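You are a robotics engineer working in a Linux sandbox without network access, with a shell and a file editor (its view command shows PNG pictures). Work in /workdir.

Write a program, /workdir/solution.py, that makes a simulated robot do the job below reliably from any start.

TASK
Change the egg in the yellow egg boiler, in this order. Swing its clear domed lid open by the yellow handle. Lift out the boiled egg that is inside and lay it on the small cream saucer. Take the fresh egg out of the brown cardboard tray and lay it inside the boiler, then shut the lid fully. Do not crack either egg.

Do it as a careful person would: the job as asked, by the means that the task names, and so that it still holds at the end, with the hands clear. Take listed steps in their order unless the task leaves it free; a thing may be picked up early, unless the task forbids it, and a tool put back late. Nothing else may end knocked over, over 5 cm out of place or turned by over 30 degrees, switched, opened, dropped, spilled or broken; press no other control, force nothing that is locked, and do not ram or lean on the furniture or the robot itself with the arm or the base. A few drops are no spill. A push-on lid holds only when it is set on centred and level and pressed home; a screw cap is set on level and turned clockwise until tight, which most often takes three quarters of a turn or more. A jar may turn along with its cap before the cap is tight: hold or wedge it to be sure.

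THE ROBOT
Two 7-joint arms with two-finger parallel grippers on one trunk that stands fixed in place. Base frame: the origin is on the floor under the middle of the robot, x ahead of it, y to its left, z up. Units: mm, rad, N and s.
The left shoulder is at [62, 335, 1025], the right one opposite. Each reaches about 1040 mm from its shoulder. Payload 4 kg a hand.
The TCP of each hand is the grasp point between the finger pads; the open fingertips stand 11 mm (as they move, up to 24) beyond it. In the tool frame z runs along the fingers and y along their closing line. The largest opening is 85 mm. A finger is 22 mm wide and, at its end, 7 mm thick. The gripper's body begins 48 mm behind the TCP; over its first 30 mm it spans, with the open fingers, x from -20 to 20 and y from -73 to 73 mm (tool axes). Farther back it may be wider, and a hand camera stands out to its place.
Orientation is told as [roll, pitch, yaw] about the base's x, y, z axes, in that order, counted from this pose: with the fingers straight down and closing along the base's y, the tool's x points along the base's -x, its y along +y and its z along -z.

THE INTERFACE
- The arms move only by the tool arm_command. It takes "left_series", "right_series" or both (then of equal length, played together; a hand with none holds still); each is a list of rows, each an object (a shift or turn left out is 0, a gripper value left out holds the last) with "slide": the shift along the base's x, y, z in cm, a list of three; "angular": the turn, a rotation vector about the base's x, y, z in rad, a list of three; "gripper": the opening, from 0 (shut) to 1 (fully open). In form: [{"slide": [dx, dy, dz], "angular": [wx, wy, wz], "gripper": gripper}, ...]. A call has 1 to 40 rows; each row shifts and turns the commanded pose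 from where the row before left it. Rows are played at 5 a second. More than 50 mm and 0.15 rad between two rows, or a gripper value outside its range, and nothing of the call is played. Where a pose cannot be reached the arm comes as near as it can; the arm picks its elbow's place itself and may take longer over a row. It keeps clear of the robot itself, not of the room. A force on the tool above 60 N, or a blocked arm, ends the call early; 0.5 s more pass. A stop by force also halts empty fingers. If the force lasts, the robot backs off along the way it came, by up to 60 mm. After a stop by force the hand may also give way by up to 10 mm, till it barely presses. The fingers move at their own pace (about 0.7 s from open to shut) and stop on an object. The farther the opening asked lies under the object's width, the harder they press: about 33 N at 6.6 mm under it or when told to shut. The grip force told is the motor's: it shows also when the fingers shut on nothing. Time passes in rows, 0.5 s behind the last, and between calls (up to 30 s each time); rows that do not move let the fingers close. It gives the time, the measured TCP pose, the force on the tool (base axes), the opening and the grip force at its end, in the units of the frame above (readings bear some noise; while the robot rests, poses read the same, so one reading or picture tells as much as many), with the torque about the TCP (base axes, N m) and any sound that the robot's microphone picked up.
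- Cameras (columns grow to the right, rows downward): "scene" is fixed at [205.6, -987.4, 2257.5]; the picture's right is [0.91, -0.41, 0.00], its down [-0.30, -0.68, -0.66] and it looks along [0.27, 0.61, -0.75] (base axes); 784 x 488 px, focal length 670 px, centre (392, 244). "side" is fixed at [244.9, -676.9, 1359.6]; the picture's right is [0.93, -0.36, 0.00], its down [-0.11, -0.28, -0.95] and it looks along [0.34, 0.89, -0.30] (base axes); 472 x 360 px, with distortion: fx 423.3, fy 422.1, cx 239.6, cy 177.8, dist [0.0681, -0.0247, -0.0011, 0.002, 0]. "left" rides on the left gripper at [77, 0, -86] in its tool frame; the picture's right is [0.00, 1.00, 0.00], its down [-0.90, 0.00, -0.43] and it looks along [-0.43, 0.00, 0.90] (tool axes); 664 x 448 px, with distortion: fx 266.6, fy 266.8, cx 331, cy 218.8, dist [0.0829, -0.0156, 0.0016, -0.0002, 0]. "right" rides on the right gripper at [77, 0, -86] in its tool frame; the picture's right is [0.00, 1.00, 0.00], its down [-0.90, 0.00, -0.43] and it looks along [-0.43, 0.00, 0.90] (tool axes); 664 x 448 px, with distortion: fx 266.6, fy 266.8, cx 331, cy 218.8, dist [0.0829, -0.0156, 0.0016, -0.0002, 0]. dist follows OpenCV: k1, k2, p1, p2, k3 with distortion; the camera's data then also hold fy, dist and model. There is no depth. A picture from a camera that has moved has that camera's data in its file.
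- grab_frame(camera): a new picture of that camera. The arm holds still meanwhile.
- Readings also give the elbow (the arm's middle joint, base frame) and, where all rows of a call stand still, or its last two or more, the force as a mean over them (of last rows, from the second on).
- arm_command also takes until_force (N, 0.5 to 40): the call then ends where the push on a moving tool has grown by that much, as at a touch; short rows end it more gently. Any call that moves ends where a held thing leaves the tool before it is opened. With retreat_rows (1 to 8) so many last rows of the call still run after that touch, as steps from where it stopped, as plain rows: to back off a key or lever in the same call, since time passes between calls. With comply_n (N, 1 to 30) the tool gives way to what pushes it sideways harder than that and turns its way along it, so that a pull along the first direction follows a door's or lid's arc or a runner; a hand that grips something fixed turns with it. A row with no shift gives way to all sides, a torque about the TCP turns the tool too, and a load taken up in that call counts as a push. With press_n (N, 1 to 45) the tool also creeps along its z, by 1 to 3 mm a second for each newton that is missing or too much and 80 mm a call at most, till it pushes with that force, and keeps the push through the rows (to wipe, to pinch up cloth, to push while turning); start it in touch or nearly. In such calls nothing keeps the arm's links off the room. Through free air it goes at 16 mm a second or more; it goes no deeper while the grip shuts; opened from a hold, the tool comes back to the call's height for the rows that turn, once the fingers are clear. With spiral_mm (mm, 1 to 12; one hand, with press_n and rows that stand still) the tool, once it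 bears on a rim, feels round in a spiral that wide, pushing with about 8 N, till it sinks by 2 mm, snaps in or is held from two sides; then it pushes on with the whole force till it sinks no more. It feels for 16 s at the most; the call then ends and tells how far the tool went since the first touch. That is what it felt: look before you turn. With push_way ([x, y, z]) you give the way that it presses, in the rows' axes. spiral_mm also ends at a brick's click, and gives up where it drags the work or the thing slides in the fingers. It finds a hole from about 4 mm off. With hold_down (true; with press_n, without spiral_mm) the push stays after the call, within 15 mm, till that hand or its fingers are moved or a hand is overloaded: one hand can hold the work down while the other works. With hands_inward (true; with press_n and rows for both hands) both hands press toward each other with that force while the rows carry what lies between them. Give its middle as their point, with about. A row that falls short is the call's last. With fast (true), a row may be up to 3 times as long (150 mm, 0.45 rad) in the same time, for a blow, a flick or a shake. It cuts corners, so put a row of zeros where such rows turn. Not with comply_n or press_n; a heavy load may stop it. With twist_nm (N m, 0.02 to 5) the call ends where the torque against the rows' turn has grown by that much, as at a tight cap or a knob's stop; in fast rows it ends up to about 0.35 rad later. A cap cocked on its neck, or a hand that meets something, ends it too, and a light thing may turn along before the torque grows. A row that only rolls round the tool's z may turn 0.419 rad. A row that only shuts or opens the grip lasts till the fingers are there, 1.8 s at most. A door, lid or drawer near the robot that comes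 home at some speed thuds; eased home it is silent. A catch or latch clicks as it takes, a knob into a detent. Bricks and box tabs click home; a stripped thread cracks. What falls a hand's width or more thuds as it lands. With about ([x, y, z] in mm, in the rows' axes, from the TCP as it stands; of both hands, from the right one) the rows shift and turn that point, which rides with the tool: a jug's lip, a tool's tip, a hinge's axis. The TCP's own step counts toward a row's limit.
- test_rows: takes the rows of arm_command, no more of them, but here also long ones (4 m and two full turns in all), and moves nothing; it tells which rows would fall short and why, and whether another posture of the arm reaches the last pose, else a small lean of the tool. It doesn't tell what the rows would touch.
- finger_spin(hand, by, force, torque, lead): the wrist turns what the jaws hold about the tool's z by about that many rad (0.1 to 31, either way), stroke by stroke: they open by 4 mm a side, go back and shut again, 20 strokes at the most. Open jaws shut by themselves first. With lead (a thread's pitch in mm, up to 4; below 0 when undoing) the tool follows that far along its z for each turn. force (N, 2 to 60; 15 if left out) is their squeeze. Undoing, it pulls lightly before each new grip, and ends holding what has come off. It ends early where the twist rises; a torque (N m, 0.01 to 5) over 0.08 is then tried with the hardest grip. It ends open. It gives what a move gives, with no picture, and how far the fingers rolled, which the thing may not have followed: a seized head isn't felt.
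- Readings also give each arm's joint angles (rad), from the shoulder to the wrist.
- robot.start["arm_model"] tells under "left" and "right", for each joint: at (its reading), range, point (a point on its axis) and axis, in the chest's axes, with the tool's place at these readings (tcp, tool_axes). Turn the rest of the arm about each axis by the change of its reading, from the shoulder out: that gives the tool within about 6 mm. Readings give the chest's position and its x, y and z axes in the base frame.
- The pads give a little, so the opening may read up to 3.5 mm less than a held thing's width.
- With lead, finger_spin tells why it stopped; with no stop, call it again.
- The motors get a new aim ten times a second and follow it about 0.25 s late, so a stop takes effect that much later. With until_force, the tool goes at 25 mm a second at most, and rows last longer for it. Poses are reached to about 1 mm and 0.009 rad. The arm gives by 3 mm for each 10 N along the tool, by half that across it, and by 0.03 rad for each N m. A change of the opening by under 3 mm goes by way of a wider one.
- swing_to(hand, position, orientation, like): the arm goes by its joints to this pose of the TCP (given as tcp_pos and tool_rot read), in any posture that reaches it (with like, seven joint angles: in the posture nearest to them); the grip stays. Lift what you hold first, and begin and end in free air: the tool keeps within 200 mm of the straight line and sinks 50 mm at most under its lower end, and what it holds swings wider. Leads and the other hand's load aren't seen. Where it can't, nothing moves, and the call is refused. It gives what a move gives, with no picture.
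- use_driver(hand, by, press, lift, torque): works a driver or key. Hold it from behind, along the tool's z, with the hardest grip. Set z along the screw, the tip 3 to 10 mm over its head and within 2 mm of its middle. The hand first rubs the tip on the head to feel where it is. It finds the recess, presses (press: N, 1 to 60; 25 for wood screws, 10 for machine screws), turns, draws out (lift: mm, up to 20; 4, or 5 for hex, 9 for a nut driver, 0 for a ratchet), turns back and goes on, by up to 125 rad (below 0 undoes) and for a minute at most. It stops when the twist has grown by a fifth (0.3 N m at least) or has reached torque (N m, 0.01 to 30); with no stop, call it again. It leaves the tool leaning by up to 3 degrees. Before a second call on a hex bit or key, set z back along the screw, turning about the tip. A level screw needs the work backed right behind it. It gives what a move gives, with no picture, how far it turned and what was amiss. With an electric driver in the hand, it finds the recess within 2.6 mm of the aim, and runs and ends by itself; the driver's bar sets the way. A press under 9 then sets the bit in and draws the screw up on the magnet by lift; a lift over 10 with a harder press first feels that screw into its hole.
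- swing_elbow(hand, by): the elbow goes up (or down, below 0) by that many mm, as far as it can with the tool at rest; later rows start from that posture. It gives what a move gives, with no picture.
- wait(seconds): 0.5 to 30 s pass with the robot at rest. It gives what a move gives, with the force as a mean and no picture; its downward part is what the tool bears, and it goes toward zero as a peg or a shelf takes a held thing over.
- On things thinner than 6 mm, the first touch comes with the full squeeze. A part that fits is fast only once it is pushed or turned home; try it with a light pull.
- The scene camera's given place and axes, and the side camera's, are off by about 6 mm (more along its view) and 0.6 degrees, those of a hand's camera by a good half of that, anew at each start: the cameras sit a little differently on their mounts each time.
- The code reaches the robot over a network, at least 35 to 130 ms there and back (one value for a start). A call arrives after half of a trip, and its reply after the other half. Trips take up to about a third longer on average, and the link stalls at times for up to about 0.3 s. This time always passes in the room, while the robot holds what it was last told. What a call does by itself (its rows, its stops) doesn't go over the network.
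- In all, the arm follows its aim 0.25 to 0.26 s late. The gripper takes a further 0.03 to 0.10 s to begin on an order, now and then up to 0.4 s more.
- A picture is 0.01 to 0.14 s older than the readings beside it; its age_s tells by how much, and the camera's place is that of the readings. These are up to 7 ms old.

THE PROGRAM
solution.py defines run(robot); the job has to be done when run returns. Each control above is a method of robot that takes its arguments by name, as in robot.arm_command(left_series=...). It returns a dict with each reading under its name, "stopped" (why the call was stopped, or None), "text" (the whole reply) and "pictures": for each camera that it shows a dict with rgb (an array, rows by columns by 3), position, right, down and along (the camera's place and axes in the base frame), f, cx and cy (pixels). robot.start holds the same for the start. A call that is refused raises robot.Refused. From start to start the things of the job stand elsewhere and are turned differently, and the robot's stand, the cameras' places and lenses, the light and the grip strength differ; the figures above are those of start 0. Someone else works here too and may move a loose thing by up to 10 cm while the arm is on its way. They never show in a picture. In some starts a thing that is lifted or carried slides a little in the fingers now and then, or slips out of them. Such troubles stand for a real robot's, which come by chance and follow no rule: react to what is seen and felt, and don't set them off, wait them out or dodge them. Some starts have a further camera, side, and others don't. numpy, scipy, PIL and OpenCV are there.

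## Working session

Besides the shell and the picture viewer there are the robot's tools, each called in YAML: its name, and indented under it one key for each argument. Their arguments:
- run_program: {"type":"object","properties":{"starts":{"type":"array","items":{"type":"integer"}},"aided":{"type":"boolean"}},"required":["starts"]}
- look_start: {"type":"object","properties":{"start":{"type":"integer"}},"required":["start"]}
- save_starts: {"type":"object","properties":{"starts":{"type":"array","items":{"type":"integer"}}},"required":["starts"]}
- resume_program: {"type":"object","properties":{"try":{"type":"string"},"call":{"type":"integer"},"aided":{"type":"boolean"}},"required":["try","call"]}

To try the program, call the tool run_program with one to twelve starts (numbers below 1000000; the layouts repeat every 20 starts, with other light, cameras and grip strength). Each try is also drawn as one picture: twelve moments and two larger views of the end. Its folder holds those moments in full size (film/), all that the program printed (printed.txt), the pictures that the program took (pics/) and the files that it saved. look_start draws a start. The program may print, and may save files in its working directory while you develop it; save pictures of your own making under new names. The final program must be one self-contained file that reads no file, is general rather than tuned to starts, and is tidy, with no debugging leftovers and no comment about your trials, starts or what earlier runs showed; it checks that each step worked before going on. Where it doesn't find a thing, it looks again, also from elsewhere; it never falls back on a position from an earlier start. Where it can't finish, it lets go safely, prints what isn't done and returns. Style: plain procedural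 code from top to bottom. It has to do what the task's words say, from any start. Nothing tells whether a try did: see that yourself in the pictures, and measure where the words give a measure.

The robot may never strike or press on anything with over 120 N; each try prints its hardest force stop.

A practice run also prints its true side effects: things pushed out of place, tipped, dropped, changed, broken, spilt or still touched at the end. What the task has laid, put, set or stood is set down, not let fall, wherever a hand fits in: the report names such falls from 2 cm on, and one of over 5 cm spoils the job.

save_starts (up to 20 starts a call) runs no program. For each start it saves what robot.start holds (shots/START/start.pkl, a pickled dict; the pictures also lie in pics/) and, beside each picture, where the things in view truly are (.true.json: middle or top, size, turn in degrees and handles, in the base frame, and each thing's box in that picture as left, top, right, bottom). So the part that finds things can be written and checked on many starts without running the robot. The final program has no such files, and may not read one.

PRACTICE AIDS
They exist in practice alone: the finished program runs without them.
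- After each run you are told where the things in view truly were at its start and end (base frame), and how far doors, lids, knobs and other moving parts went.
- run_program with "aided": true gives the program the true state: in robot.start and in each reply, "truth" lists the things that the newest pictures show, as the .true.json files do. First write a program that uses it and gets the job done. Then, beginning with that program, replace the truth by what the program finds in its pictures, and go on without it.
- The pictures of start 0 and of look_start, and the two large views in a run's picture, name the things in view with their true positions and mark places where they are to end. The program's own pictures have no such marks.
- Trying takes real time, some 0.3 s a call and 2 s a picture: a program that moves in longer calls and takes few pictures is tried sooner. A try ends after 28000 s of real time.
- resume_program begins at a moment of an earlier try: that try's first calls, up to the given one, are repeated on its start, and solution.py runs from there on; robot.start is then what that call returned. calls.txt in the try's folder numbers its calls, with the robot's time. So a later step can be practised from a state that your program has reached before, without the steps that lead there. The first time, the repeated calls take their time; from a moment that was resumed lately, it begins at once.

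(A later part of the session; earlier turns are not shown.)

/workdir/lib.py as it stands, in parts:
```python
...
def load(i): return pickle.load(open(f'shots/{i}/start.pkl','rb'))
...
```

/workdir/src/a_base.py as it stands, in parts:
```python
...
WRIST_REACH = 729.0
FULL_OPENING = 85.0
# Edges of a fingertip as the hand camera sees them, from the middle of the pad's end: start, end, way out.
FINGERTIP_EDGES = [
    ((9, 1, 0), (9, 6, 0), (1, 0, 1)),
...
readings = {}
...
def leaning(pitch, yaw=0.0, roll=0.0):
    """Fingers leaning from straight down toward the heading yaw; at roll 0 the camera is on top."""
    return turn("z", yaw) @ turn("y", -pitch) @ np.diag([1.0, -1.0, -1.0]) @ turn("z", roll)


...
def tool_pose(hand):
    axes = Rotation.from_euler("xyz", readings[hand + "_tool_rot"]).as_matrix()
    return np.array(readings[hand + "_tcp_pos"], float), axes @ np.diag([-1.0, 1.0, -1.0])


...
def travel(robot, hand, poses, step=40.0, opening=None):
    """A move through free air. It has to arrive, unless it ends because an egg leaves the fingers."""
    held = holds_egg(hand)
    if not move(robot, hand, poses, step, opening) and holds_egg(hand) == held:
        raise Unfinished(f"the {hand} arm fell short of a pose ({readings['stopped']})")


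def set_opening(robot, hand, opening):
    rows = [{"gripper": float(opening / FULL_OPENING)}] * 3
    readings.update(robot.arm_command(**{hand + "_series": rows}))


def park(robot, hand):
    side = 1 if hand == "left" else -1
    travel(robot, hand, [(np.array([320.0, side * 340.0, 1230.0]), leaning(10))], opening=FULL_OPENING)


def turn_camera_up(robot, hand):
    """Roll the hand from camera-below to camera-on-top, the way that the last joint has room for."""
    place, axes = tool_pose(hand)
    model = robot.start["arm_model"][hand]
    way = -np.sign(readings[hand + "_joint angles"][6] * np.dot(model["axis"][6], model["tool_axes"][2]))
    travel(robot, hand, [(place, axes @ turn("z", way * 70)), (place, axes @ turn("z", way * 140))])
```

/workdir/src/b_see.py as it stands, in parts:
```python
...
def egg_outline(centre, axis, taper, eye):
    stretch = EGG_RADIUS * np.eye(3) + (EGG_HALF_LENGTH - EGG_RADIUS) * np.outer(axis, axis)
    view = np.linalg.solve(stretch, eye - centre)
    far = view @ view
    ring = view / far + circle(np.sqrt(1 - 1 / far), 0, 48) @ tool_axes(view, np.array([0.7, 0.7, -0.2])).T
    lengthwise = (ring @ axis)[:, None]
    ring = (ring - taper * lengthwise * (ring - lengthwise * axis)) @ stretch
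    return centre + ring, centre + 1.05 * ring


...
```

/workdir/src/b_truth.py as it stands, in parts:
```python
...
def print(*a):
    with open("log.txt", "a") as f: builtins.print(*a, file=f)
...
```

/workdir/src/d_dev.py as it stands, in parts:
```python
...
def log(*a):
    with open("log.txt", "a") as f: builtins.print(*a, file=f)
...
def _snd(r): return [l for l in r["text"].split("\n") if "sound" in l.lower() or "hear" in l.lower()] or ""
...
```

```bash
cd /workdir; cat src/c_steps.py
```

```text
# ---------------------------------------------------------------- looking about

def search(robot, hand, poses, finder, name):
    """Look from one pose after another until the thing is found. Gives the picture that shows it."""
    for pose in poses:
        if np.linalg.norm(pose[0] - tool_pose(hand)[0]) > 5:
            travel(robot, hand, [pose])
        picture = look(robot, hand)
        found = finder(picture)
        if found is not None:
            seen[name] = found
            return picture
    raise Unfinished(f"the {name} was not found")


def counter_views(hand):
    """Poses from which a hand sees its half of the counter's front."""
    side = 1 if hand == "left" else -1
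    return [(np.array([x, side * y, z]), leaning(pitch)) for x, y, z, pitch in
            [(400.0, 160.0, 1130.0, 25), (420.0, 60.0, 1170.0, 35), (340.0, 240.0, 1200.0, 20), (360.0, 20.0, 1230.0, 15)]]


def wide_views():
    return [(np.array([x, y, z]), leaning(40, yaw)) for x, y, z, yaw in
            [(460.0, -30.0, 1200.0, 0), (420.0, -30.0, 1260.0, 25), (420.0, -120.0, 1260.0, -20)]]


def over_boiler(boiler, aside=0.0):
    return boiler_points(boiler, [-116, aside, 1165]), leaning(55, boiler["yaw"])


def view_boiler(robot, hand):
    poses = [over_boiler(seen["boiler"], aside) for aside in (0, -50, 50)]
    return search(robot, hand, poses + wide_views(), find_boiler, "boiler")


def find_stray_egg(robot, hand, not_at):
    """An egg that lies loose on the counter, other than the one near not_at."""
    for pose in counter_views(hand):
        travel(robot, hand, [pose])
        egg = find_egg(look(robot, hand), boiler_points(seen["boiler"], [-130, 0, 0]), EGG_LYING_Z, 300, not_at)
        if egg is not None:
            return egg
    raise Unfinished("the egg was not found")


# ---------------------------------------------------------------- the lid

def handle_moved(before, now):
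    return np.linalg.norm(np.subtract(*(lid_points(b, b["angle"], [115, 0, 91]) for b in (before, now))))


def handle_from_front(boiler, angle, pitch):
    """The pose that holds the handle's two legs between the pads."""
    axes = leaning(pitch, boiler["yaw"])
    return lid_points(boiler, angle, [115, 0, 81]) - axes[:, 2] * (tip_beyond_tcp(61) - 14), axes


def handle_from_side(boiler, angle, back=0.0):
    """The pose that has the handle's right corner between the fingers, as far round as the arm reaches.

    With back, the hand stands off by so much, on a line that stays clear of the dome.
    """
    corner = lid_points(boiler, angle, [115, -23, 87])
    normal = lid_points(boiler, angle, [115, -23, 88]) - corner
    for yaw in np.arange(74, 30, -0.25):
        along = leaning(68 + angle / 11, boiler["yaw"] + yaw)[:, 2]
        axes = tool_axes(along, np.cross(along, normal))
        place = corner - axes @ [-4 - angle / 30, 0, tip_beyond_tcp(18) - 15]
        if np.linalg.norm(place - WRIST_TO_TCP * along - SHOULDER["right"]) < WRIST_REACH:
            break
    return place - back * unit(along - normal * max(along @ normal, 0)), axes


def swing_from_front(robot, to):
    """Grip the handle across its legs and raise the lid a little way."""
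    travel(robot, "right", [backed(handle_from_front(seen["boiler"], seen["boiler"]["angle"], 62), 70)])
    boiler = find_boiler(look(robot, "right"))
    if boiler is None or handle_moved(seen["boiler"], boiler) > 15:
        return
    start = boiler["angle"]
    pose = handle_from_front(boiler, start, 62)
    if move(robot, "right", [backed(pose, 45), pose], step=15, touch=4):
        set_opening(robot, "right", 54)
        if readings["right_gripper_force"] > 3:
            arc = [handle_from_front(boiler, angle, 62 - (angle - start)) for angle in np.linspace(start, to, 11)[1:]]
            move(robot, "right", arc, step=8)
        set_opening(robot, "right", 75)
    travel(robot, "right", [backed(tool_pose("right"), 60)], step=15)
    set_opening(robot, "right", FULL_OPENING)


def swing_from_side(robot, to):
    """Take the handle loosely between the fingers, so that it can turn there, and lead the lid round."""
    beside = boiler_points(seen["boiler"], [-50, -110, 1210]), leaning(50, seen["boiler"]["yaw"] + 20)
    clear = handle_from_side(seen["boiler"], seen["boiler"]["angle"], 60)
    travel(robot, "right", [beside, shifted(clear, [-30, 0, 50]), clear], opening=28)
    boiler = find_handle(look(robot, "right"), seen["boiler"])
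    if boiler is not None and handle_moved(seen["boiler"], boiler) < 25:
        angle = boiler["angle"]
        entered = move(robot, "right", [handle_from_side(boiler, angle, back) for back in (35, 0)], step=12, touch=4)
        if entered and handle_showing(look(robot, "right"), boiler) > 0.35:
            set_opening(robot, "right", 18)
            quick = np.linspace(angle, max(to, 9), int(abs(to - angle) / 2.5) + 2)[1:]
            angles = np.append(quick, np.arange(8.5, to, -0.5)) if angle > 9 else np.arange(angle, to, -0.5)
            move(robot, "right", [handle_from_side(boiler, a) for a in angles], step=8)
            angle = min(angles, key=lambda a: np.linalg.norm(handle_from_side(boiler, a)[0] - tool_pose("right")[0]))
            set_opening(robot, "right", 22)
        clear = handle_from_side(boiler, angle, 60)
        travel(robot, "right", [clear], step=15)
    travel(robot, "right", [shifted(clear, [-30, 0, 50]), beside], opening=FULL_OPENING)


def press_lid(robot):
    """Press lightly on the handle's top. Tells whether it stands as low as that of a shut lid."""
    axes = leaning(35, seen["boiler"]["yaw"])
    top = lid_points(seen["boiler"], 0, [115, 0, 96]) - axes @ [-7, 0, tip_beyond_tcp(0)], axes
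    travel(robot, "right", [shifted(top, [0, 0, 30])], opening=0)
    move(robot, "right", [shifted(top, [0, 0, -10])], step=3, touch=5)
    gap = tool_pose("right")[0][2] - top[0][2]
    travel(robot, "right", [shifted(top, [0, 0, 40])], step=15)
    set_opening(robot, "right", FULL_OPENING)
    return abs(gap) < 3


def open_lid(robot):
    search(robot, "right", wide_views(), find_pot, "pot")
    seen["boiler"] = {"centre": seen["pot"], "yaw": 0.0}
    for _ in range(ATTEMPTS + 2):
        view_boiler(robot, "right")
        angle = seen["boiler"]["angle"]
        if angle > 80:
            park(robot, "right")
            return
        if angle < 40:
            swing_from_front(robot, min(angle + 25, 47))
        else:
            swing_from_side(robot, 89)
    raise Unfinished("the lid did not open")


def shut_lid(robot):
    home = False
    for _ in range(ATTEMPTS + 2):
        if seen["boiler"]["angle"] > 6:
            swing_from_side(robot, -2.5)
        else:
            home = press_lid(robot)
        view_boiler(robot, "right")
        if home and seen["boiler"]["angle"] < 2:
            park(robot, "right")
            return
    raise Unfinished("the lid did not shut")


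# ---------------------------------------------------------------- the eggs

def around_egg(centre, axes, depth):
    """The pose whose fingertips, once on the egg, reach so far past its middle."""
    return centre - axes[:, 2] * (tip_beyond_tcp(2 * EGG_RADIUS) - depth), axes


def egg_width(egg, closing):
    return 2 * np.sqrt(EGG_RADIUS ** 2 + (EGG_HALF_LENGTH ** 2 - EGG_RADIUS ** 2) * (egg["axis"] @ closing) ** 2)


def grip_egg(robot, hand, pose, width):
    """Feel the way to the pose and shut by small steps until the egg is just held. If that fails, back off."""
    travel(robot, hand, [backed(pose, 40)], step=15)
    if move(robot, hand, [pose], step=6, touch=3):
        opening = width + 3
        while opening > 33:
            set_opening(robot, hand, opening)
            force = readings[hand + "_gripper_force"]
            if force > 4.5:
                return True
            opening -= 3.1 if force < 1 else 1.4
        set_opening(robot, hand, width + 15)
    travel(robot, hand, [backed(tool_pose(hand), 45)], step=15)
    return False


def carry(robot, hand, poses, step=30.0):
    """Move with an egg. Tells whether it is still between the fingers."""
    if holds_egg(hand):
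        travel(robot, hand, poses, step)
    return holds_egg(hand)


def release_egg(robot, hand):
    width = readings[hand + "_width"]
    set_opening(robot, hand, width + 6)
    set_opening(robot, hand, width + 15)


def lay_down(robot, hand, pose):
    """Lower the egg until it is felt to rest, let go and rise."""
    if carry(robot, hand, [shifted(pose, [0, 0, 20])], step=12):
        move(robot, hand, [shifted(pose, [0, 0, -8])], step=2, touch=2)
        release_egg(robot, hand)
    travel(robot, hand, [shifted(tool_pose(hand), [0, 0, 45])], step=12)


def pick_from_rack(robot, egg):
    """Lift the egg out of the pot with the left hand, which leans so as to keep clear of the open lid."""
    boiler = seen["boiler"]
    toward_hinge = (egg["centre"][:2] - boiler["centre"]) @ heading(boiler["yaw"])[:2]
    axes = leaning(np.clip(25 + 0.65 * toward_hinge, 20, 57), boiler["yaw"])
    width = egg_width(egg, axes[:, 1])
    travel(robot, "left", [backed(around_egg(egg["centre"], axes, 9), 60)], opening=width + 19)
    egg = find_egg(look(robot, "left"), egg["centre"], EGG_ON_RACK_Z, 12)
    if egg is None:
        return False
    pose = around_egg(egg["centre"] + [0, 0, 1], axes, 9)
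    tips = egg["centre"] + np.outer([-1, 1], axes[:, 1]) * (width / 2 + 16) + 9 * axes[:, 2] - 10 * axes[:, 0]
    if apart(tips, boiler["centre"]).max() > POT_INNER_RADIUS - 3:
        pose = shifted(pose, [0, 0, max(POT_RIM_Z + 1 - tips[0, 2], 0)])
    return (grip_egg(robot, "left", pose, width)
            and carry(robot, "left", [shifted(pose, [-10, 0, 35])], step=8)
            and carry(robot, "left", [(boiler_points(boiler, [-110, 0, 1030]), leaning(35, 0, 30))]))


def wall_side(egg, across, tray):
    """The side of an egg in the tray on which the wall leaves no room for a finger, or None."""
    def beyond_wall(points):
        offsets = (points[..., :2] - tray["centre"]) @ turn("z", tray["yaw"])[:2, :2]
        return np.max(np.abs(offsets) - TRAY_HALF)

    if tray is None or beyond_wall(egg["centre"]) > 0:
        return None
    pad = np.outer([-12, 12], np.cross(across, UP))
    side = max((across, -across), key=lambda way: beyond_wall(egg["centre"] + 38 * way + pad))
    return side if beyond_wall(egg["centre"] + 38 * side + pad) > -5 else None


def draw_from_wall(robot, hand, egg, wall, across, tray):
    """Pinch the egg from above the tray's wall and move it to the middle of the tray."""
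    pose = around_egg(egg["centre"] - 2 * wall, tool_axes(np.tan(np.radians(22)) * wall - UP, across), 0)
    if grip_egg(robot, hand, pose, 2 * EGG_RADIUS):
        inward = np.append(0.9 * (tray["centre"] - egg["centre"][:2]), 0)
        carry(robot, hand, [shifted(pose, 3 * UP), shifted(pose, inward + 3 * UP), shifted(pose, inward)], step=8)
        set_opening(robot, hand, 56)
        travel(robot, hand, [backed(tool_pose(hand), 35)], step=15)
        egg["centre"] = egg["centre"] + inward


def pick_from_above(robot, hand, egg):
    """Lift an egg that lies in the tray or on the counter: across its middle, or else by its ends."""
    by_ends = False
    for _ in range(ATTEMPTS):
        across = unit(egg["axis"] * [1, 1, 0] if by_ends else np.cross(egg["axis"], UP))
        across *= 1 if (across[0] > 0) == (hand == "right") else -1
        width = egg_width(egg, across)
        travel(robot, hand, [backed(around_egg(egg["centre"], tool_axes(-UP, across), 9), 65)], opening=width + 17)
        picture = look(robot, hand)
        before, egg = egg, find_egg(picture, egg["centre"], EGG_LYING_Z, 60)
        if egg is None:
            return False
        if apart(egg["centre"], before["centre"]) > 20 or abs(egg["axis"] @ before["axis"]) < 0.95:
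            continue
        tray = find_tray(picture)
        wall = None if by_ends else wall_side(egg, across, tray)
        if wall is not None:
            draw_from_wall(robot, hand, egg, wall, across, tray)
            continue
        pose = around_egg(egg["centre"], tool_axes(-UP, across), 10)
        if grip_egg(robot, hand, pose, width):
            return carry(robot, hand, [shifted(pose, [0, 0, 35])], step=8)
        by_ends = not by_ends
    return False


def lay_on_saucer(robot):
    """Bring the egg low over the saucer with the hand rolled over, which lays a standing egg on its side."""
    place, _ = tool_pose("left")
    yaw = azimuth(seen["saucer"] - SHOULDER["left"][:2]) + 35
    axes = leaning(34, yaw, 180)
    way = [(np.append((place[:2] + seen["saucer"]) / 2 - [20, 0], 1010), leaning(25, yaw / 2, 120))]
    for _ in range(ATTEMPTS):
        aim = seen["saucer"]
        pose = around_egg(np.append(aim, SAUCER_FLOOR_Z + 23) + 10 * heading(yaw), axes, 9)
        above = shifted(pose, [0, 0, 38])
        if not carry(robot, "left", way + [above]):
            return
        wider = [(above[0] + by, leaning(5, yaw, 180)) for by in ([-20, 0, 50], [-60, 0, 130], [-80, -70, 160])]
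        search(robot, "left", [above] + wider, find_saucer, "saucer")
        if apart(seen["saucer"], aim) < 10:
            lay_down(robot, "left", pose)
            return
        way = []
    raise Unfinished("the saucer did not stay in its place")


def lay_on_rack(robot):
    """Bring the egg over the pot in two stages, looking at each, and lay it between the rack's middle bars."""
    boiler = seen["boiler"]
    axes = leaning(17, boiler["yaw"], -90)
    place, held_axes = tool_pose("right")
    way = [(np.append(place[:2], 1020), held_axes)] if apart(place, boiler["centre"]) < 200 else []
    for _ in range(ATTEMPTS):
        before = around_egg(boiler_points(boiler, [-135, -20, EGG_ON_RACK_Z + 35]), axes, 10)
        if not carry(robot, "right", way + [before]):
            return
        search(robot, "right", [before, shifted(before, [-30, 0, 70]), shifted(before, [-30, 70, 140])], find_pot, "pot")
        way = []
        aim, boiler["centre"] = boiler["centre"], seen["pot"]
        if apart(seen["pot"], aim) > 30:
            continue
        if not carry(robot, "right", [around_egg(boiler_points(boiler, [-15, 0, EGG_ON_RACK_Z + 35]), axes, 10)]):
            return
        pot = find_pot(look(robot, "right"))
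        if pot is not None and apart(pot, boiler["centre"]) < 12:
            lay_down(robot, "right", around_egg(np.append(pot, EGG_ON_RACK_Z), axes, 10))
            return
    raise Unfinished("the boiler did not stay in its place")


def withdraw(robot, hand):
    """Rise from the work and come back to where the hand can turn freely."""
    place, axes = tool_pose(hand)
    clear = np.array([min(place[0], seen["boiler"]["centre"][0] - 130), place[1], max(place[2], 1100)])
    way = [(np.append(place[:2], max(place[2], 1020)), axes)]
    travel(robot, hand, way + [(clear, leaning(15, 0, 90 if hand == "left" else -90))])
    set_opening(robot, hand, FULL_OPENING)


def egg_in_pot(picture):
    return find_egg(picture, seen["boiler"]["centre"], EGG_ON_RACK_Z, 70)


def move_boiled_egg(robot):
    for _ in range(ATTEMPTS + 1):
        picture = search(robot, "left", counter_views("left"), find_saucer, "saucer")
        if find_egg(picture, seen["saucer"], EGG_LYING_Z, 45) is not None:
            park(robot, "left")
            return
        egg = egg_in_pot(view_boiler(robot, "left"))
        if egg is not None:
            held = pick_from_rack(robot, egg)
        else:
            search(robot, "left", counter_views("left")[::-1], find_tray, "tray")
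            held = pick_from_above(robot, "left", find_stray_egg(robot, "left", seen["tray"]["centre"]))
        if held:
            lay_on_saucer(robot)
        withdraw(robot, "left")
    raise Unfinished("the boiled egg did not get onto the saucer")


def move_fresh_egg(robot):
    for _ in range(ATTEMPTS + 1):
        if egg_in_pot(view_boiler(robot, "right")) is not None:
            return
        picture = search(robot, "right", counter_views("right"), find_tray, "tray")
        egg = find_egg(picture, seen["tray"]["centre"], EGG_LYING_Z, 80)
        if egg is None:
            egg = find_stray_egg(robot, "right", seen["saucer"])
        if pick_from_above(robot, "right", egg):
            lay_on_rack(robot)
        withdraw(robot, "right")
    raise Unfinished("the fresh egg did not get into the boiler")


def let_go(robot):
    """Set down an egg that is still held, free the fingers and lift the hands away."""
    for hand in ("left", "right"):
        try:
            place, axes = tool_pose(hand)
            if holds_egg(hand):
                move(robot, hand, [around_egg(np.append(place[:2], EGG_LYING_Z - 6), axes, 9)], step=4, touch=2)
            release_egg(robot, hand) if readings[hand + "_width"] < 70 else None
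            move(robot, hand, [backed(tool_pose(hand), 50)], step=10, touch=8)
        except robot.Refused as refusal:
            print(f"The {hand} hand could not be moved away: {refusal}")


def run(robot):
    readings.update(robot.start)
    steps = [("open the lid", open_lid), ("lay the boiled egg on the saucer", move_boiled_egg),
             ("lay the fresh egg in the boiler", move_fresh_egg), ("shut the lid", shut_lid)]
    try:
        turn_camera_up(robot, "left")
        park(robot, "left")
        turn_camera_up(robot, "right")
        while steps:
            steps[0][1](robot)
            steps.pop(0)
        print("The egg is changed and the lid is shut.")
    except (Unfinished, robot.Refused) as problem:
        let_go(robot)
        print(f"Stopped: {problem}. Not done: {'; '.join(name for name, _ in steps)}.")
```

```bash
cd /workdir; cat src/d_dev.py src/e_fault.py tmp/f.py mk.sh sm.py pr.py qs.py
```

```text
import pickle, builtins, sys
np.set_printoptions(precision=1, suppress=True, linewidth=200)
LOG = []
def log(*a):
    with open("log.txt", "a") as f: builtins.print(*a, file=f)
def tr(p, name): return [x for x in p["truth"] if x["name"] == name and "centre" in x]
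def _stack():
    f = sys._getframe(2); n = []
    while f and f.f_code.co_name != "run": n.append(f.f_code.co_name); f = f.f_back
    return [x for x in n if x not in ("search", "look", "travel", "move", "carry", "grab_frame")]
class Tap:
    def __init__(s, r): s.r = r
    def grab_frame(s, camera):
        r = s.r.grab_frame(camera=camera); hand = camera
        p = dict(r["pictures"][hand]); p["truth"] = r.get("truth", []); p["tag"] = (_stack() + [""])[0]; p["hand"] = hand
        p["tool"] = tool_pose(hand); p["opening"] = readings[hand + "_width"]
        p["png"] = cv2.imencode(".png", p.pop("rgb"))[1]; LOG.append(p)
        with open("log.pk2", "ab") as f: pickle.dump(p, f)
        log("  LOOK", len(LOG) - 1, p["tag"], [(x["now"], x["pivot"][0] - 94, x["pivot"][1]) for x in tr(p, "egg boiler lid")], [x["centre"] for x in tr(p, "egg")],
            [x["centre"][:2] for x in tr(p, "saucer")], [x["centre"][:2] for x in tr(p, "egg tray")])
        return r
_move, _set, _look = move, set_opening, look
def look(robot, hand): return _look(Tap(robot), hand)
def _snd(r): return [l for l in r["text"].split("\n") if "sound" in l.lower() or "hear" in l.lower()] or ""
def move(robot, hand, poses, step=40.0, opening=None, touch=None):
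    ok = _move(robot, hand, poses, step, opening, touch); r = readings
    log(hand[0], (_stack() + [""])[0], "t%.0f" % r["clock"], np.round(tool_pose(hand)[0]), "err", tool_pose(hand)[0] - poses[-1][0], "F", r[hand + "_force"], "w", r[hand + "_width"], r[hand + "_gripper_force"],
        "q<" + " ".join("%.1f" % x for x in r[hand + "_joint angles"]), "elb", np.round(r[hand + "_elbow"]), ">", (r["stopped"] or "")[:150], _snd(r))
    return ok
def set_opening(robot, hand, opening):
    _set(robot, hand, opening); r = readings
    log(hand[0], "open %.1f" % opening, "F", r[hand + "_force"], "w", r[hand + "_width"], r[hand + "_gripper_force"], (r["stopped"] or "")[:110], _snd(r))
def _wrap(name):
    f = globals()[name]
    def g(p, *a, **k):
        p.pop("q", None); v = f(p, *a, **k)
        log("   ", name, " ".join(str(np.round(x * (10 if kk == "axis" else 1), 1)) for kk, x in v.items() if kk != "k") if isinstance(v, dict) else v, np.round(p.get("q", ()), 2).tolist())
        return v
    globals()[name] = g
for _n in ("find_pot", "fit_boiler", "find_saucer", "find_tray", "find_egg"): _wrap(_n)

_carry = carry; NC = {}
def carry(robot, hand, poses, step=30.0):
    who = sys._getframe(1).f_code.co_name; NC[who] = NC.get(who, 0) + 1; k = (who, NC[who])
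    if k in DROPS:
        _carry(robot, hand, DROPS[k](poses), step)
        log("FAULT drop", k); set_opening(robot, hand, 70); robot.wait(seconds=1.5)
        _move(robot, hand, [shifted(tool_pose(hand), [0, 0, 50])]); set_opening(robot, hand, 39)
        return False
    return _carry(robot, hand, poses, step)
def at(dx, dy, z, axes): return boiler_points(seen["boiler"], [dx, dy, z]), axes
DROPS = {("lay_on_saucer", 1): lambda p: [at(-150, 70, 1030, leaning(20, 0, 60)), at(-150, 70, 945, leaning(0, 0, 60))],
         ("pick_from_above", 2): lambda p: p,
         ("lay_on_rack", 1): lambda p: [at(-140, -90, 1000, leaning(0, 0, -40)), at(-140, -90, 945, leaning(0, 0, -40))]}
cat src/a_base.py src/b_see.py src/c_steps.py src/d_dev.py $1 > solution.py; python -c "import ast;ast.parse(open('solution.py').read())"
import sys,re,glob
for d in sorted(sum((glob.glob(a) for a in sys.argv[1:]),[])):
    try:L=open(d+'/log.txt').read().split('\n')
    except: continue
    looks=[l.split()[2] for l in L if l.startswith('  LOOK')]
    print(d,len(looks),open(d+'/printed.txt').read().strip()[-150:])
    for i,l in enumerate(L):
        m=re.search(r'> (.*\S)',l);F=re.search(r'F \[([^\]]*)\]',l);w=re.search(r' w ([\d.]+) ([\d.]+)',l)
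        odd=m and not(('lay_down' in l or 'press_lid' in l) and 'changed' in l and '[\'' not in l[m.start():])
        odd=odd or (F and max(abs(float(x)) for x in F.group(1).split(','))>7) or (w and 34<float(w.group(1))<50 and float(w.group(2))>15) or ('None' in l and 'find_egg' not in l) or (' open ' in l and "['" in l)
        if odd: print('   ',i,re.sub(r'q<[^>]*>','',re.sub(r'\s+',' ',l))[:260])
import sys,re
L=open(sys.argv[1]+'/log.txt').read().split('\n')
a=int(sys.argv[2]) if len(sys.argv)>2 else 0;b=int(sys.argv[3]) if len(sys.argv)>3 else None
for i,l in list(enumerate(L))[a:b]:
    l=re.sub(r'\.0(?=[,\]\)])','',l);l=re.sub(r'\s+',' ',l);l=re.sub(r'stopped in row (\d+) \(\w+ hand\): the force on the tool changed[^\[]*',r'TOUCH\1 ',l)
    l=re.sub(r'err \[[^\]]*\]',lambda m:m.group(0) if max(abs(float(x)) for x in m.group(0)[5:-1].split())>2.5 else '',l)
    l=re.sub(r'F \[[^\]]*\]',lambda m:m.group(0) if max(abs(float(x)) for x in m.group(0)[3:-1].split(','))>1.5 else '',l)
    if 'q' not in sys.argv[4:]: l=re.sub(r'q<[^>]*>','',l)
    l=re.sub(r'(\d)\.(?=[ \]])',r'\1',l).replace('[ ','[').replace(' []','')
    print(i,l[:230])
import sys,re,glob,numpy as np,collections
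np.set_printoptions(precision=1,suppress=True,linewidth=200)
R=collections.defaultdict(list)
for d in sorted(sum((glob.glob(a) for a in sys.argv[1:]),[])):
    last=None;n=0
    for l in open(d+'/log.txt'):
        m=re.match(r'([lr]) (\w+) t.*q<([^e]*) elb \[([^\]]*)\]',l)
        if not m: continue
        if (m[1],m[2])!=last: n+=1;last=(m[1],m[2])
        R[n,m[1],m[2]].append([float(x) for x in (m[3]+' '+m[4]).split()])
for k,v in R.items():
    v=np.array(v);print(*k,' '.join('%.1f:%.1f'%(a,b) for a,b in zip(v.min(0)[:7],v.max(0)[:7])),'|',' '.join('%d:%d'%(a,b) for a,b in zip(v.min(0)[7:],v.max(0)[7:])))
```

```bash
cd /workdir; ls runs | tail -20; python qs.py 'runs/017*'; python - <<'E'
import pickle
s=pickle.load(open('shots/0/start.pkl','rb'))
print(s['arm_model']['right'])
E
```

```text
013_start11
013_start13
013_start16
013_start18
013_start2
013_start7
013_start8
014_start16
015_start16
016_start21
017_start22
017_start23
017_start25
017_start26
017_start29
017_start30
018_start31
018_start32
019_start33
019_start34
1 l turn_camera_up 0.5:0.6 0.0:0.1 0.0:0.1 1.0:1.2 -0.0:-0.0 1.9:2.0 0.1:0.2 | 66:105 303:334 1440:1448
2 l park 0.3:0.4 -0.3:-0.2 0.2:0.3 1.5:1.5 0.1:0.1 1.7:1.7 -0.1:-0.1 | -35:-31 365:376 1430:1435
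3 r turn_camera_up 0.6:0.7 0.1:0.2 0.0:0.2 1.0:1.2 0.0:0.0 1.9:2.0 0.1:0.2 | 80:117 -325:-285 1438:1446
4 r open_lid 1.0:1.2 0.1:0.1 0.0:0.3 1.5:1.5 0.6:0.6 1.2:1.2 -1.1:-1.1 | 83:91 -293:-289 1442:1445
5 r view_boiler 1.0:1.2 0.2:0.3 0.1:0.4 1.5:1.7 0.8:1.0 0.7:0.9 -1.4:-1.3 | 107:122 -257:-203 1422:1436
6 r swing_from_front 0.5:1.2 0.4:0.8 -0.2:0.5 0.6:1.7 0.4:1.3 0.4:1.3 -1.8:-0.6 | 134:332 -212:-134 1312:1421
7 r view_boiler 1.0:1.2 0.2:0.3 0.0:0.3 1.5:1.7 0.8:1.0 0.8:1.0 -1.5:-1.3 | 105:133 -252:-205 1424:1436
8 r swing_from_side -0.5:0.2 0.1:1.3 -1.1:-0.2 0.1:1.6 -0.8:0.4 0.6:1.4 -0.4:0.9 | 102:468 -488:-319 1124:1445
9 r view_boiler 1.0:1.2 0.2:0.3 0.0:0.3 1.5:1.7 0.9:1.0 0.8:0.9 -1.5:-1.3 | 100:127 -255:-212 1424:1438
10 r park 0.7:1.0 -0.3:-0.3 0.5:0.6 1.5:1.5 0.2:0.3 1.7:1.8 -0.4:-0.2 | -23:-6 -451:-409 1422:1432
11 l move_boiled_egg 0.4:0.5 -0.1:-0.1 -0.2:-0.2 1.8:1.8 0.3:0.3 1.1:1.1 -0.7:-0.7 | 22:29 352:355 1440:1445
12 l view_boiler 0.6:0.8 0.2:0.4 -0.4:-0.2 1.5:1.7 1.1:1.1 0.9:1.0 -1.5:-1.4 | 125:170 240:288 1420:1439
13 l pick_from_rack 0.6:0.7 0.5:0.6 -0.2:-0.1 1.5:1.8 1.4:1.6 0.6:0.7 -2.0:-1.8 | 222:259 178:219 1364:1393
14 l grip_egg 0.6:0.7 0.5:0.8 -0.2:-0.0 1.4:1.7 1.4:1.7 0.6:0.7 -2.0:-1.7 | 240:300 165:212 1328:1384
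15 l pick_from_rack 0.2:0.7 0.4:0.7 -0.7:-0.1 1.4:1.7 0.9:1.6 0.6:1.0 -1.9:-0.8 | 227:288 177:297 1346:1408
16 l lay_on_saucer -0.7:-0.1 -0.2:0.5 -1.3:-1.0 2.0:2.3 0.5:1.2 0.7:1.1 1.3:1.9 | -20:250 301:374 1396:1446
17 l lay_down -0.7:-0.0 0.0:0.6 -1.2:-1.1 2.0:2.4 0.8:1.4 0.7:1.1 1.1:1.6 | 35:277 323:387 1385:1445
18 l withdraw -0.8:-0.2 -0.1:0.4 -1.1:-0.7 1.5:1.8 -0.1:0.5 1.2:1.3 0.7:1.6 | 9:199 304:374 1422:1446
19 l move_boiled_egg -1.1:-0.4 -0.6:-0.2 -1.1:-0.9 1.8:1.8 -0.5:0.1 1.1:1.2 -0.5:0.1 | -44:-8 123:309 1377:1443
20 l park -1.1:-0.4 -0.3:-0.2 -0.6:-0.2 1.5:1.5 -0.2:-0.1 1.7:1.8 0.2:0.4 | -28:-5 226:297 1428:1436
21 r view_boiler 0.9:1.2 0.2:0.3 -0.0:0.3 1.5:1.7 0.9:1.0 0.8:0.9 -1.5:-1.3 | 103:133 -256:-215 1424:1435
22 r move_fresh_egg 0.7:1.0 -0.1:-0.1 0.0:0.3 1.8:1.8 0.3:0.3 1.1:1.2 -0.8:-0.8 | 29:40 -373:-362 1441:1445
23 r pick_from_above 0.7:0.9 0.3:0.4 0.0:0.4 1.6:1.7 -0.1:-0.0 1.2:1.2 0.8:1.1 | 135:177 -261:-225 1416:1432
24 r grip_egg 0.5:0.7 0.6:0.7 -0.0:0.4 1.2:1.5 -0.4:-0.2 1.4:1.7 1.0:1.2 | 249:295 -234:-177 1348:1380
25 r draw_from_wall 0.4:0.6 0.6:0.7 0.0:0.4 1.1:1.4 -0.3:-0.2 1.5:1.7 1.1:1.3 | 267:311 -237:-186 1342:1371
26 r pick_from_above 0.6:0.9 0.3:0.4 0.0:0.4 1.5:1.7 -0.1:-0.0 1.2:1.2 0.9:1.1 | 146:192 -265:-228 1414:1429
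27 r grip_egg 0.6:0.8 0.3:0.5 0.0:0.4 1.6:1.8 -0.2:-0.0 1.0:1.2 0.9:1.2 | 155:213 -259:-210 1403:1424
28 r pick_from_above 0.6:0.8 0.3:0.4 0.0:0.4 1.6:1.7 -0.1:-0.0 1.1:1.2 0.9:1.1 | 160:200 -258:-217 1406:1423
29 r lay_on_rack 0.6:0.9 0.5:0.8 0.1:0.4 0.7:1.3 -0.1:0.2 1.1:1.4 0.8:1.1 | 178:318 -205:-134 1310:1399
30 r lay_down 0.6:0.7 0.7:0.9 0.1:0.4 0.5:1.0 -0.1:0.1 1.2:1.5 0.9:1.1 | 281:344 -175:-122 1280:1336
31 r withdraw 0.7:0.9 0.5:0.6 0.0:0.4 0.9:1.1 -0.0:0.2 1.4:1.4 0.8:1.0 | 188:233 -209:-159 1380:1402
32 r view_boiler 1.5:1.8 0.3:0.4 0.9:1.3 1.5:1.7 0.3:0.7 0.6:0.7 -1.2:-0.9 | 27:76 -203:-158 1406:1424
33 r swing_from_side -0.3:1.0 0.1:1.3 -0.5:0.7 0.1:1.6 -1.5:0.1 0.6:1.4 -0.2:2.1 | 88:466 -414:-282 1131:1445
34 r view_boiler 1.6:1.9 0.3:0.5 0.9:1.3 1.5:1.7 0.2:0.7 0.6:0.7 -1.2:-0.8 | 21:60 -205:-133 1395:1429
35 r press_lid 0.9:1.2 0.5:0.7 0.5:0.9 0.9:1.3 -0.2:0.1 0.9:1.1 -0.7:-0.4 | 160:213 -174:-118 1357:1395
36 r view_boiler 1.6:1.9 0.3:0.5 0.8:1.4 1.5:1.7 0.2:0.7 0.6:0.7 -1.2:-0.8 | 19:62 -212:-132 1397:1428
37 r park 1.6:2.4 -0.5:0.3 0.7:2.8 1.5:1.5 -0.2:0.5 1.8:1.9 -0.8:0.4 | -9:79 -546:-238 1387:1428
{'at': [0.54297, 0.15935, -0.08814, 1.07303, 0.01484, 1.90922, 2.51642], 'range': [[-3.05433, 3.05433], [-2.19911, 2.19911], [-3.05433, 3.05433], [0.03491, 2.53073], [-3.05433, 3.05433], [-2.04204, 2.04204], [-3.05433, 3.05433]], 'point': [[60.0, -330.0, -128.4], [62.8, -334.6, 0.0], [94.7, -322.8, 207.7], [119.5, -300.4, 415.5], [275.1, -180.2, 484.9], [356.1, -121.6, 520.1], [356.0, -121.5, 352.7]], 'axis': [[0.0, 0.0, 1.0], [-0.5167, 0.8562, 0.0], [-0.1359, -0.082, -0.9873], [-0.589, 0.808, 0.014], [-0.7648, -0.5518, -0.3325], [-0.5851, 0.811, -0.0001], [-0.0004, -0.0002, 1.0]], 'slides': [False, False, False, False, False, False, False], 'tcp': [356.1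, -121.4, 210.6], 'tool_axes': [[-1.0, 0.0001, -0.0004], [0.0001, 1.0, 0.0002], [0.0004, 0.0002, -1.0]]}
```

```bash
cd /workdir; python - <<'E'
import json,glob
t=json.load(open(glob.glob('shots/0/pics/*scene*.true.json')[0]))
for x in (t if isinstance(t,list) else t.get('things',t)): print(x)
E
python - <<'E'
import re
p='/workdir/src/a_base.py';s=open(p).read()
s=s.replace('''FULL_OPENING = 85.0
''','''FULL_OPENING = 85.0
PARKED_JOINTS = {"left": [0.35, -0.25, 0.25, 1.5, 0.1, 1.7, -0.1], "right": [0.85, -0.3, 0.55, 1.5, 0.25, 1.75, -0.3]}
''')
s=s.replace('''def park(robot, hand):
    side = 1 if hand == "left" else -1
    travel(robot, hand, [(np.array([320.0, side * 340.0, 1230.0]), leaning(10))], opening=FULL_OPENING)
''','''def park(robot, hand):
    """Take the hand out of the way, and bring the arm back to a posture far from its joints' limits."""
    side = 1 if hand == "left" else -1
    travel(robot, hand, [(np.array([320.0, side * 340.0, 1230.0]), leaning(10))], opening=FULL_OPENING)
    if np.abs(np.subtract(readings[hand + "_joint angles"], PARKED_JOINTS[hand])).max() > 0.4:
        try:
            readings.update(robot.swing_to(hand=hand, position=readings[hand + "_tcp_pos"],
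                                           orientation=readings[hand + "_tool_rot"], like=PARKED_JOINTS[hand]))
        except robot.Refused as refusal:
            print(f"The {hand} arm keeps its posture: {refusal}")
''')
open(p,'w').write(s)
p='/workdir/src/b_see.py';s=open(p).read()
s=s.replace("    far = view @ view\n","    far = max(view @ view, 1.01)\n")
open(p,'w').write(s)
p='/workdir/src/c_steps.py';s=open(p).read()
s=s.replace('''    """Rise from the work and come back to where the hand can turn freely."""''','''    """Rise from the work, come back to where the hand can turn freely, and park it."""''')
s=s.replace('''max(place[2], 1100)])''','''max(place[2], 1120)])''')
s=s.replace('''    set_opening(robot, hand, FULL_OPENING)


def egg_in_pot''','''    park(robot, hand)


def egg_in_pot''')
open(p,'w').write(s)
p='/workdir/src/d_dev.py';s=open(p).read()
s+='''
_park = park
def park(robot, hand):
    _park(robot, hand); r = readings
    log(hand[0], "parked", "t%.0f" % r["clock"], np.round(tool_pose(hand)[0]), "q<" + " ".join("%.1f" % x for x in r[hand + "_joint angles"]), "elb", np.round(r[hand + "_elbow"]), ">", (r["stopped"] or "")[:150], _snd(r))
'''
open(p,'w').write(s)
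E
sh mk.sh
```

```text
{'name': 'egg boiler lid', 'centre': [733.0, -10.0, 1058.0], 'handles': [[733.0, -10.0, 1108.0]], 'moves': 'turns', 'axis': [0.0, 1.0, 0.0], 'pivot': [804.0, -10.0, 980.0], 'now': 22.7, 'shut_open': [0.0, 100.0], 'box': [384, 208, 453, 269]}
{'name': 'egg', 'centre': [765.0, -9.0, 984.0], 'size': [43.0, 43.0, 57.0], 'yaw': 85.0, 'tilt': 21, 'foot_top_z': [949.0, 1020.0], 'box': [426, 237, 443, 256]}
{'name': 'saucer', 'top': [462.0, 107.0, 905.0], 'size': [63.0, 63.0], 'yaw': -160.0}
{'name': 'egg', 'centre': [439.0, -93.0, 924.0], 'size': [43.0, 43.0, 57.0], 'yaw': -20.0, 'tilt': 96, 'foot_top_z': [894.0, 954.0], 'box': [316, 318, 335, 339]}
{'name': 'egg boiler', 'top': [710.0, -10.0, 945.0], 'size': [116.0, 116.0], 'yaw': -90.0}
{'name': 'egg tray', 'centre': [470.0, -130.0, 915.0], 'size': [160.0, 110.0, 30.0], 'yaw': 90.0, 'tilt': 0, 'foot_top_z': [900.0, 930.0], 'box': [310, 303, 377, 375]}
{'name': 'saucer', 'centre': [462.0, 107.0, 911.0], 'size': [136.0, 136.0, 22.0], 'yaw': -160.0, 'tilt': 0, 'foot_top_z': [900.0, 922.0], 'box': [290, 247, 333, 288]}
{'name': 'milk jug', 'centre': [479.0, -380.0, 968.0], 'size': [137.0, 96.0, 135.0], 'yaw': -180.0, 'tilt': 0, 'foot_top_z': [900.0, 1035.0], 'box': [359, 374, 423, 445]}
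{'name': 'pressure cooker switch', 'centre': [563.0, 310.0, 935.0], 'handles': [[559.0, 310.0, 934.0]], 'moves': 'turns', 'axis': [0.0, 1.0, 0.0], 'pivot': [574.0, 310.0, 939.0], 'now': -0.0, 'shut_open': [0.0, 40.0], 'box': [313, 195, 321, 205]}
{'name': 'egg boiler switch', 'centre': [599.0, -10.0, 915.0], 'handles': [[595.0, -10.0, 914.0]], 'moves': 'turns', 'axis': [0.0, 1.0, 0.0], 'pivot': [610.0, -10.0, 919.0], 'now': -0.0, 'shut_open': [0.0, 40.0], 'box': [370, 280, 378, 288]}
{'name': 'pressure cooker lid', 'centre': [709.0, 310.0, 1105.0], 'handles': [[656.0, 310.0, 1149.0]], 'moves': 'turns', 'axis': [0.0, 1.0, 0.0], 'pivot': [838.0, 310.0, 1095.0], 'now': -0.0, 'shut_open': [0.0, 98.0], 'box': [319, 110, 410, 179]}
{'name': 'pressure cooker lock', 'centre': [740.0, 310.0, 1136.0], 'handles': [[740.0, 310.0, 1144.0]], 'moves': 'turns', 'axis': [0.0, 0.0, -1.0], 'pivot': [740.0, 310.0, 1124.0], 'now': 0.0, 'shut_open': [0.0, 90.0], 'box': [366, 119, 383, 134]}
{'name': 'milk frother switch', 'centre': [619.0, -272.0, 915.0], 'handles': [[615.0, -272.0, 914.0]], 'moves': 'turns', 'axis': [0.0, 1.0, 0.0], 'pivot': [630.0, -272.0, 919.0], 'now': -0.0, 'shut_open': [0.0, 40.0], 'box': [422, 360, 431, 368]}
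{'name': 'frother jug', 'centre': [700.0, -268.0, 1000.0], 'size': [141.0, 100.0, 120.0], 'yaw': -120.0, 'tilt': 0, 'foot_top_z': [940.0, 1060.0], 'box': [439, 288, 485, 360]}
```

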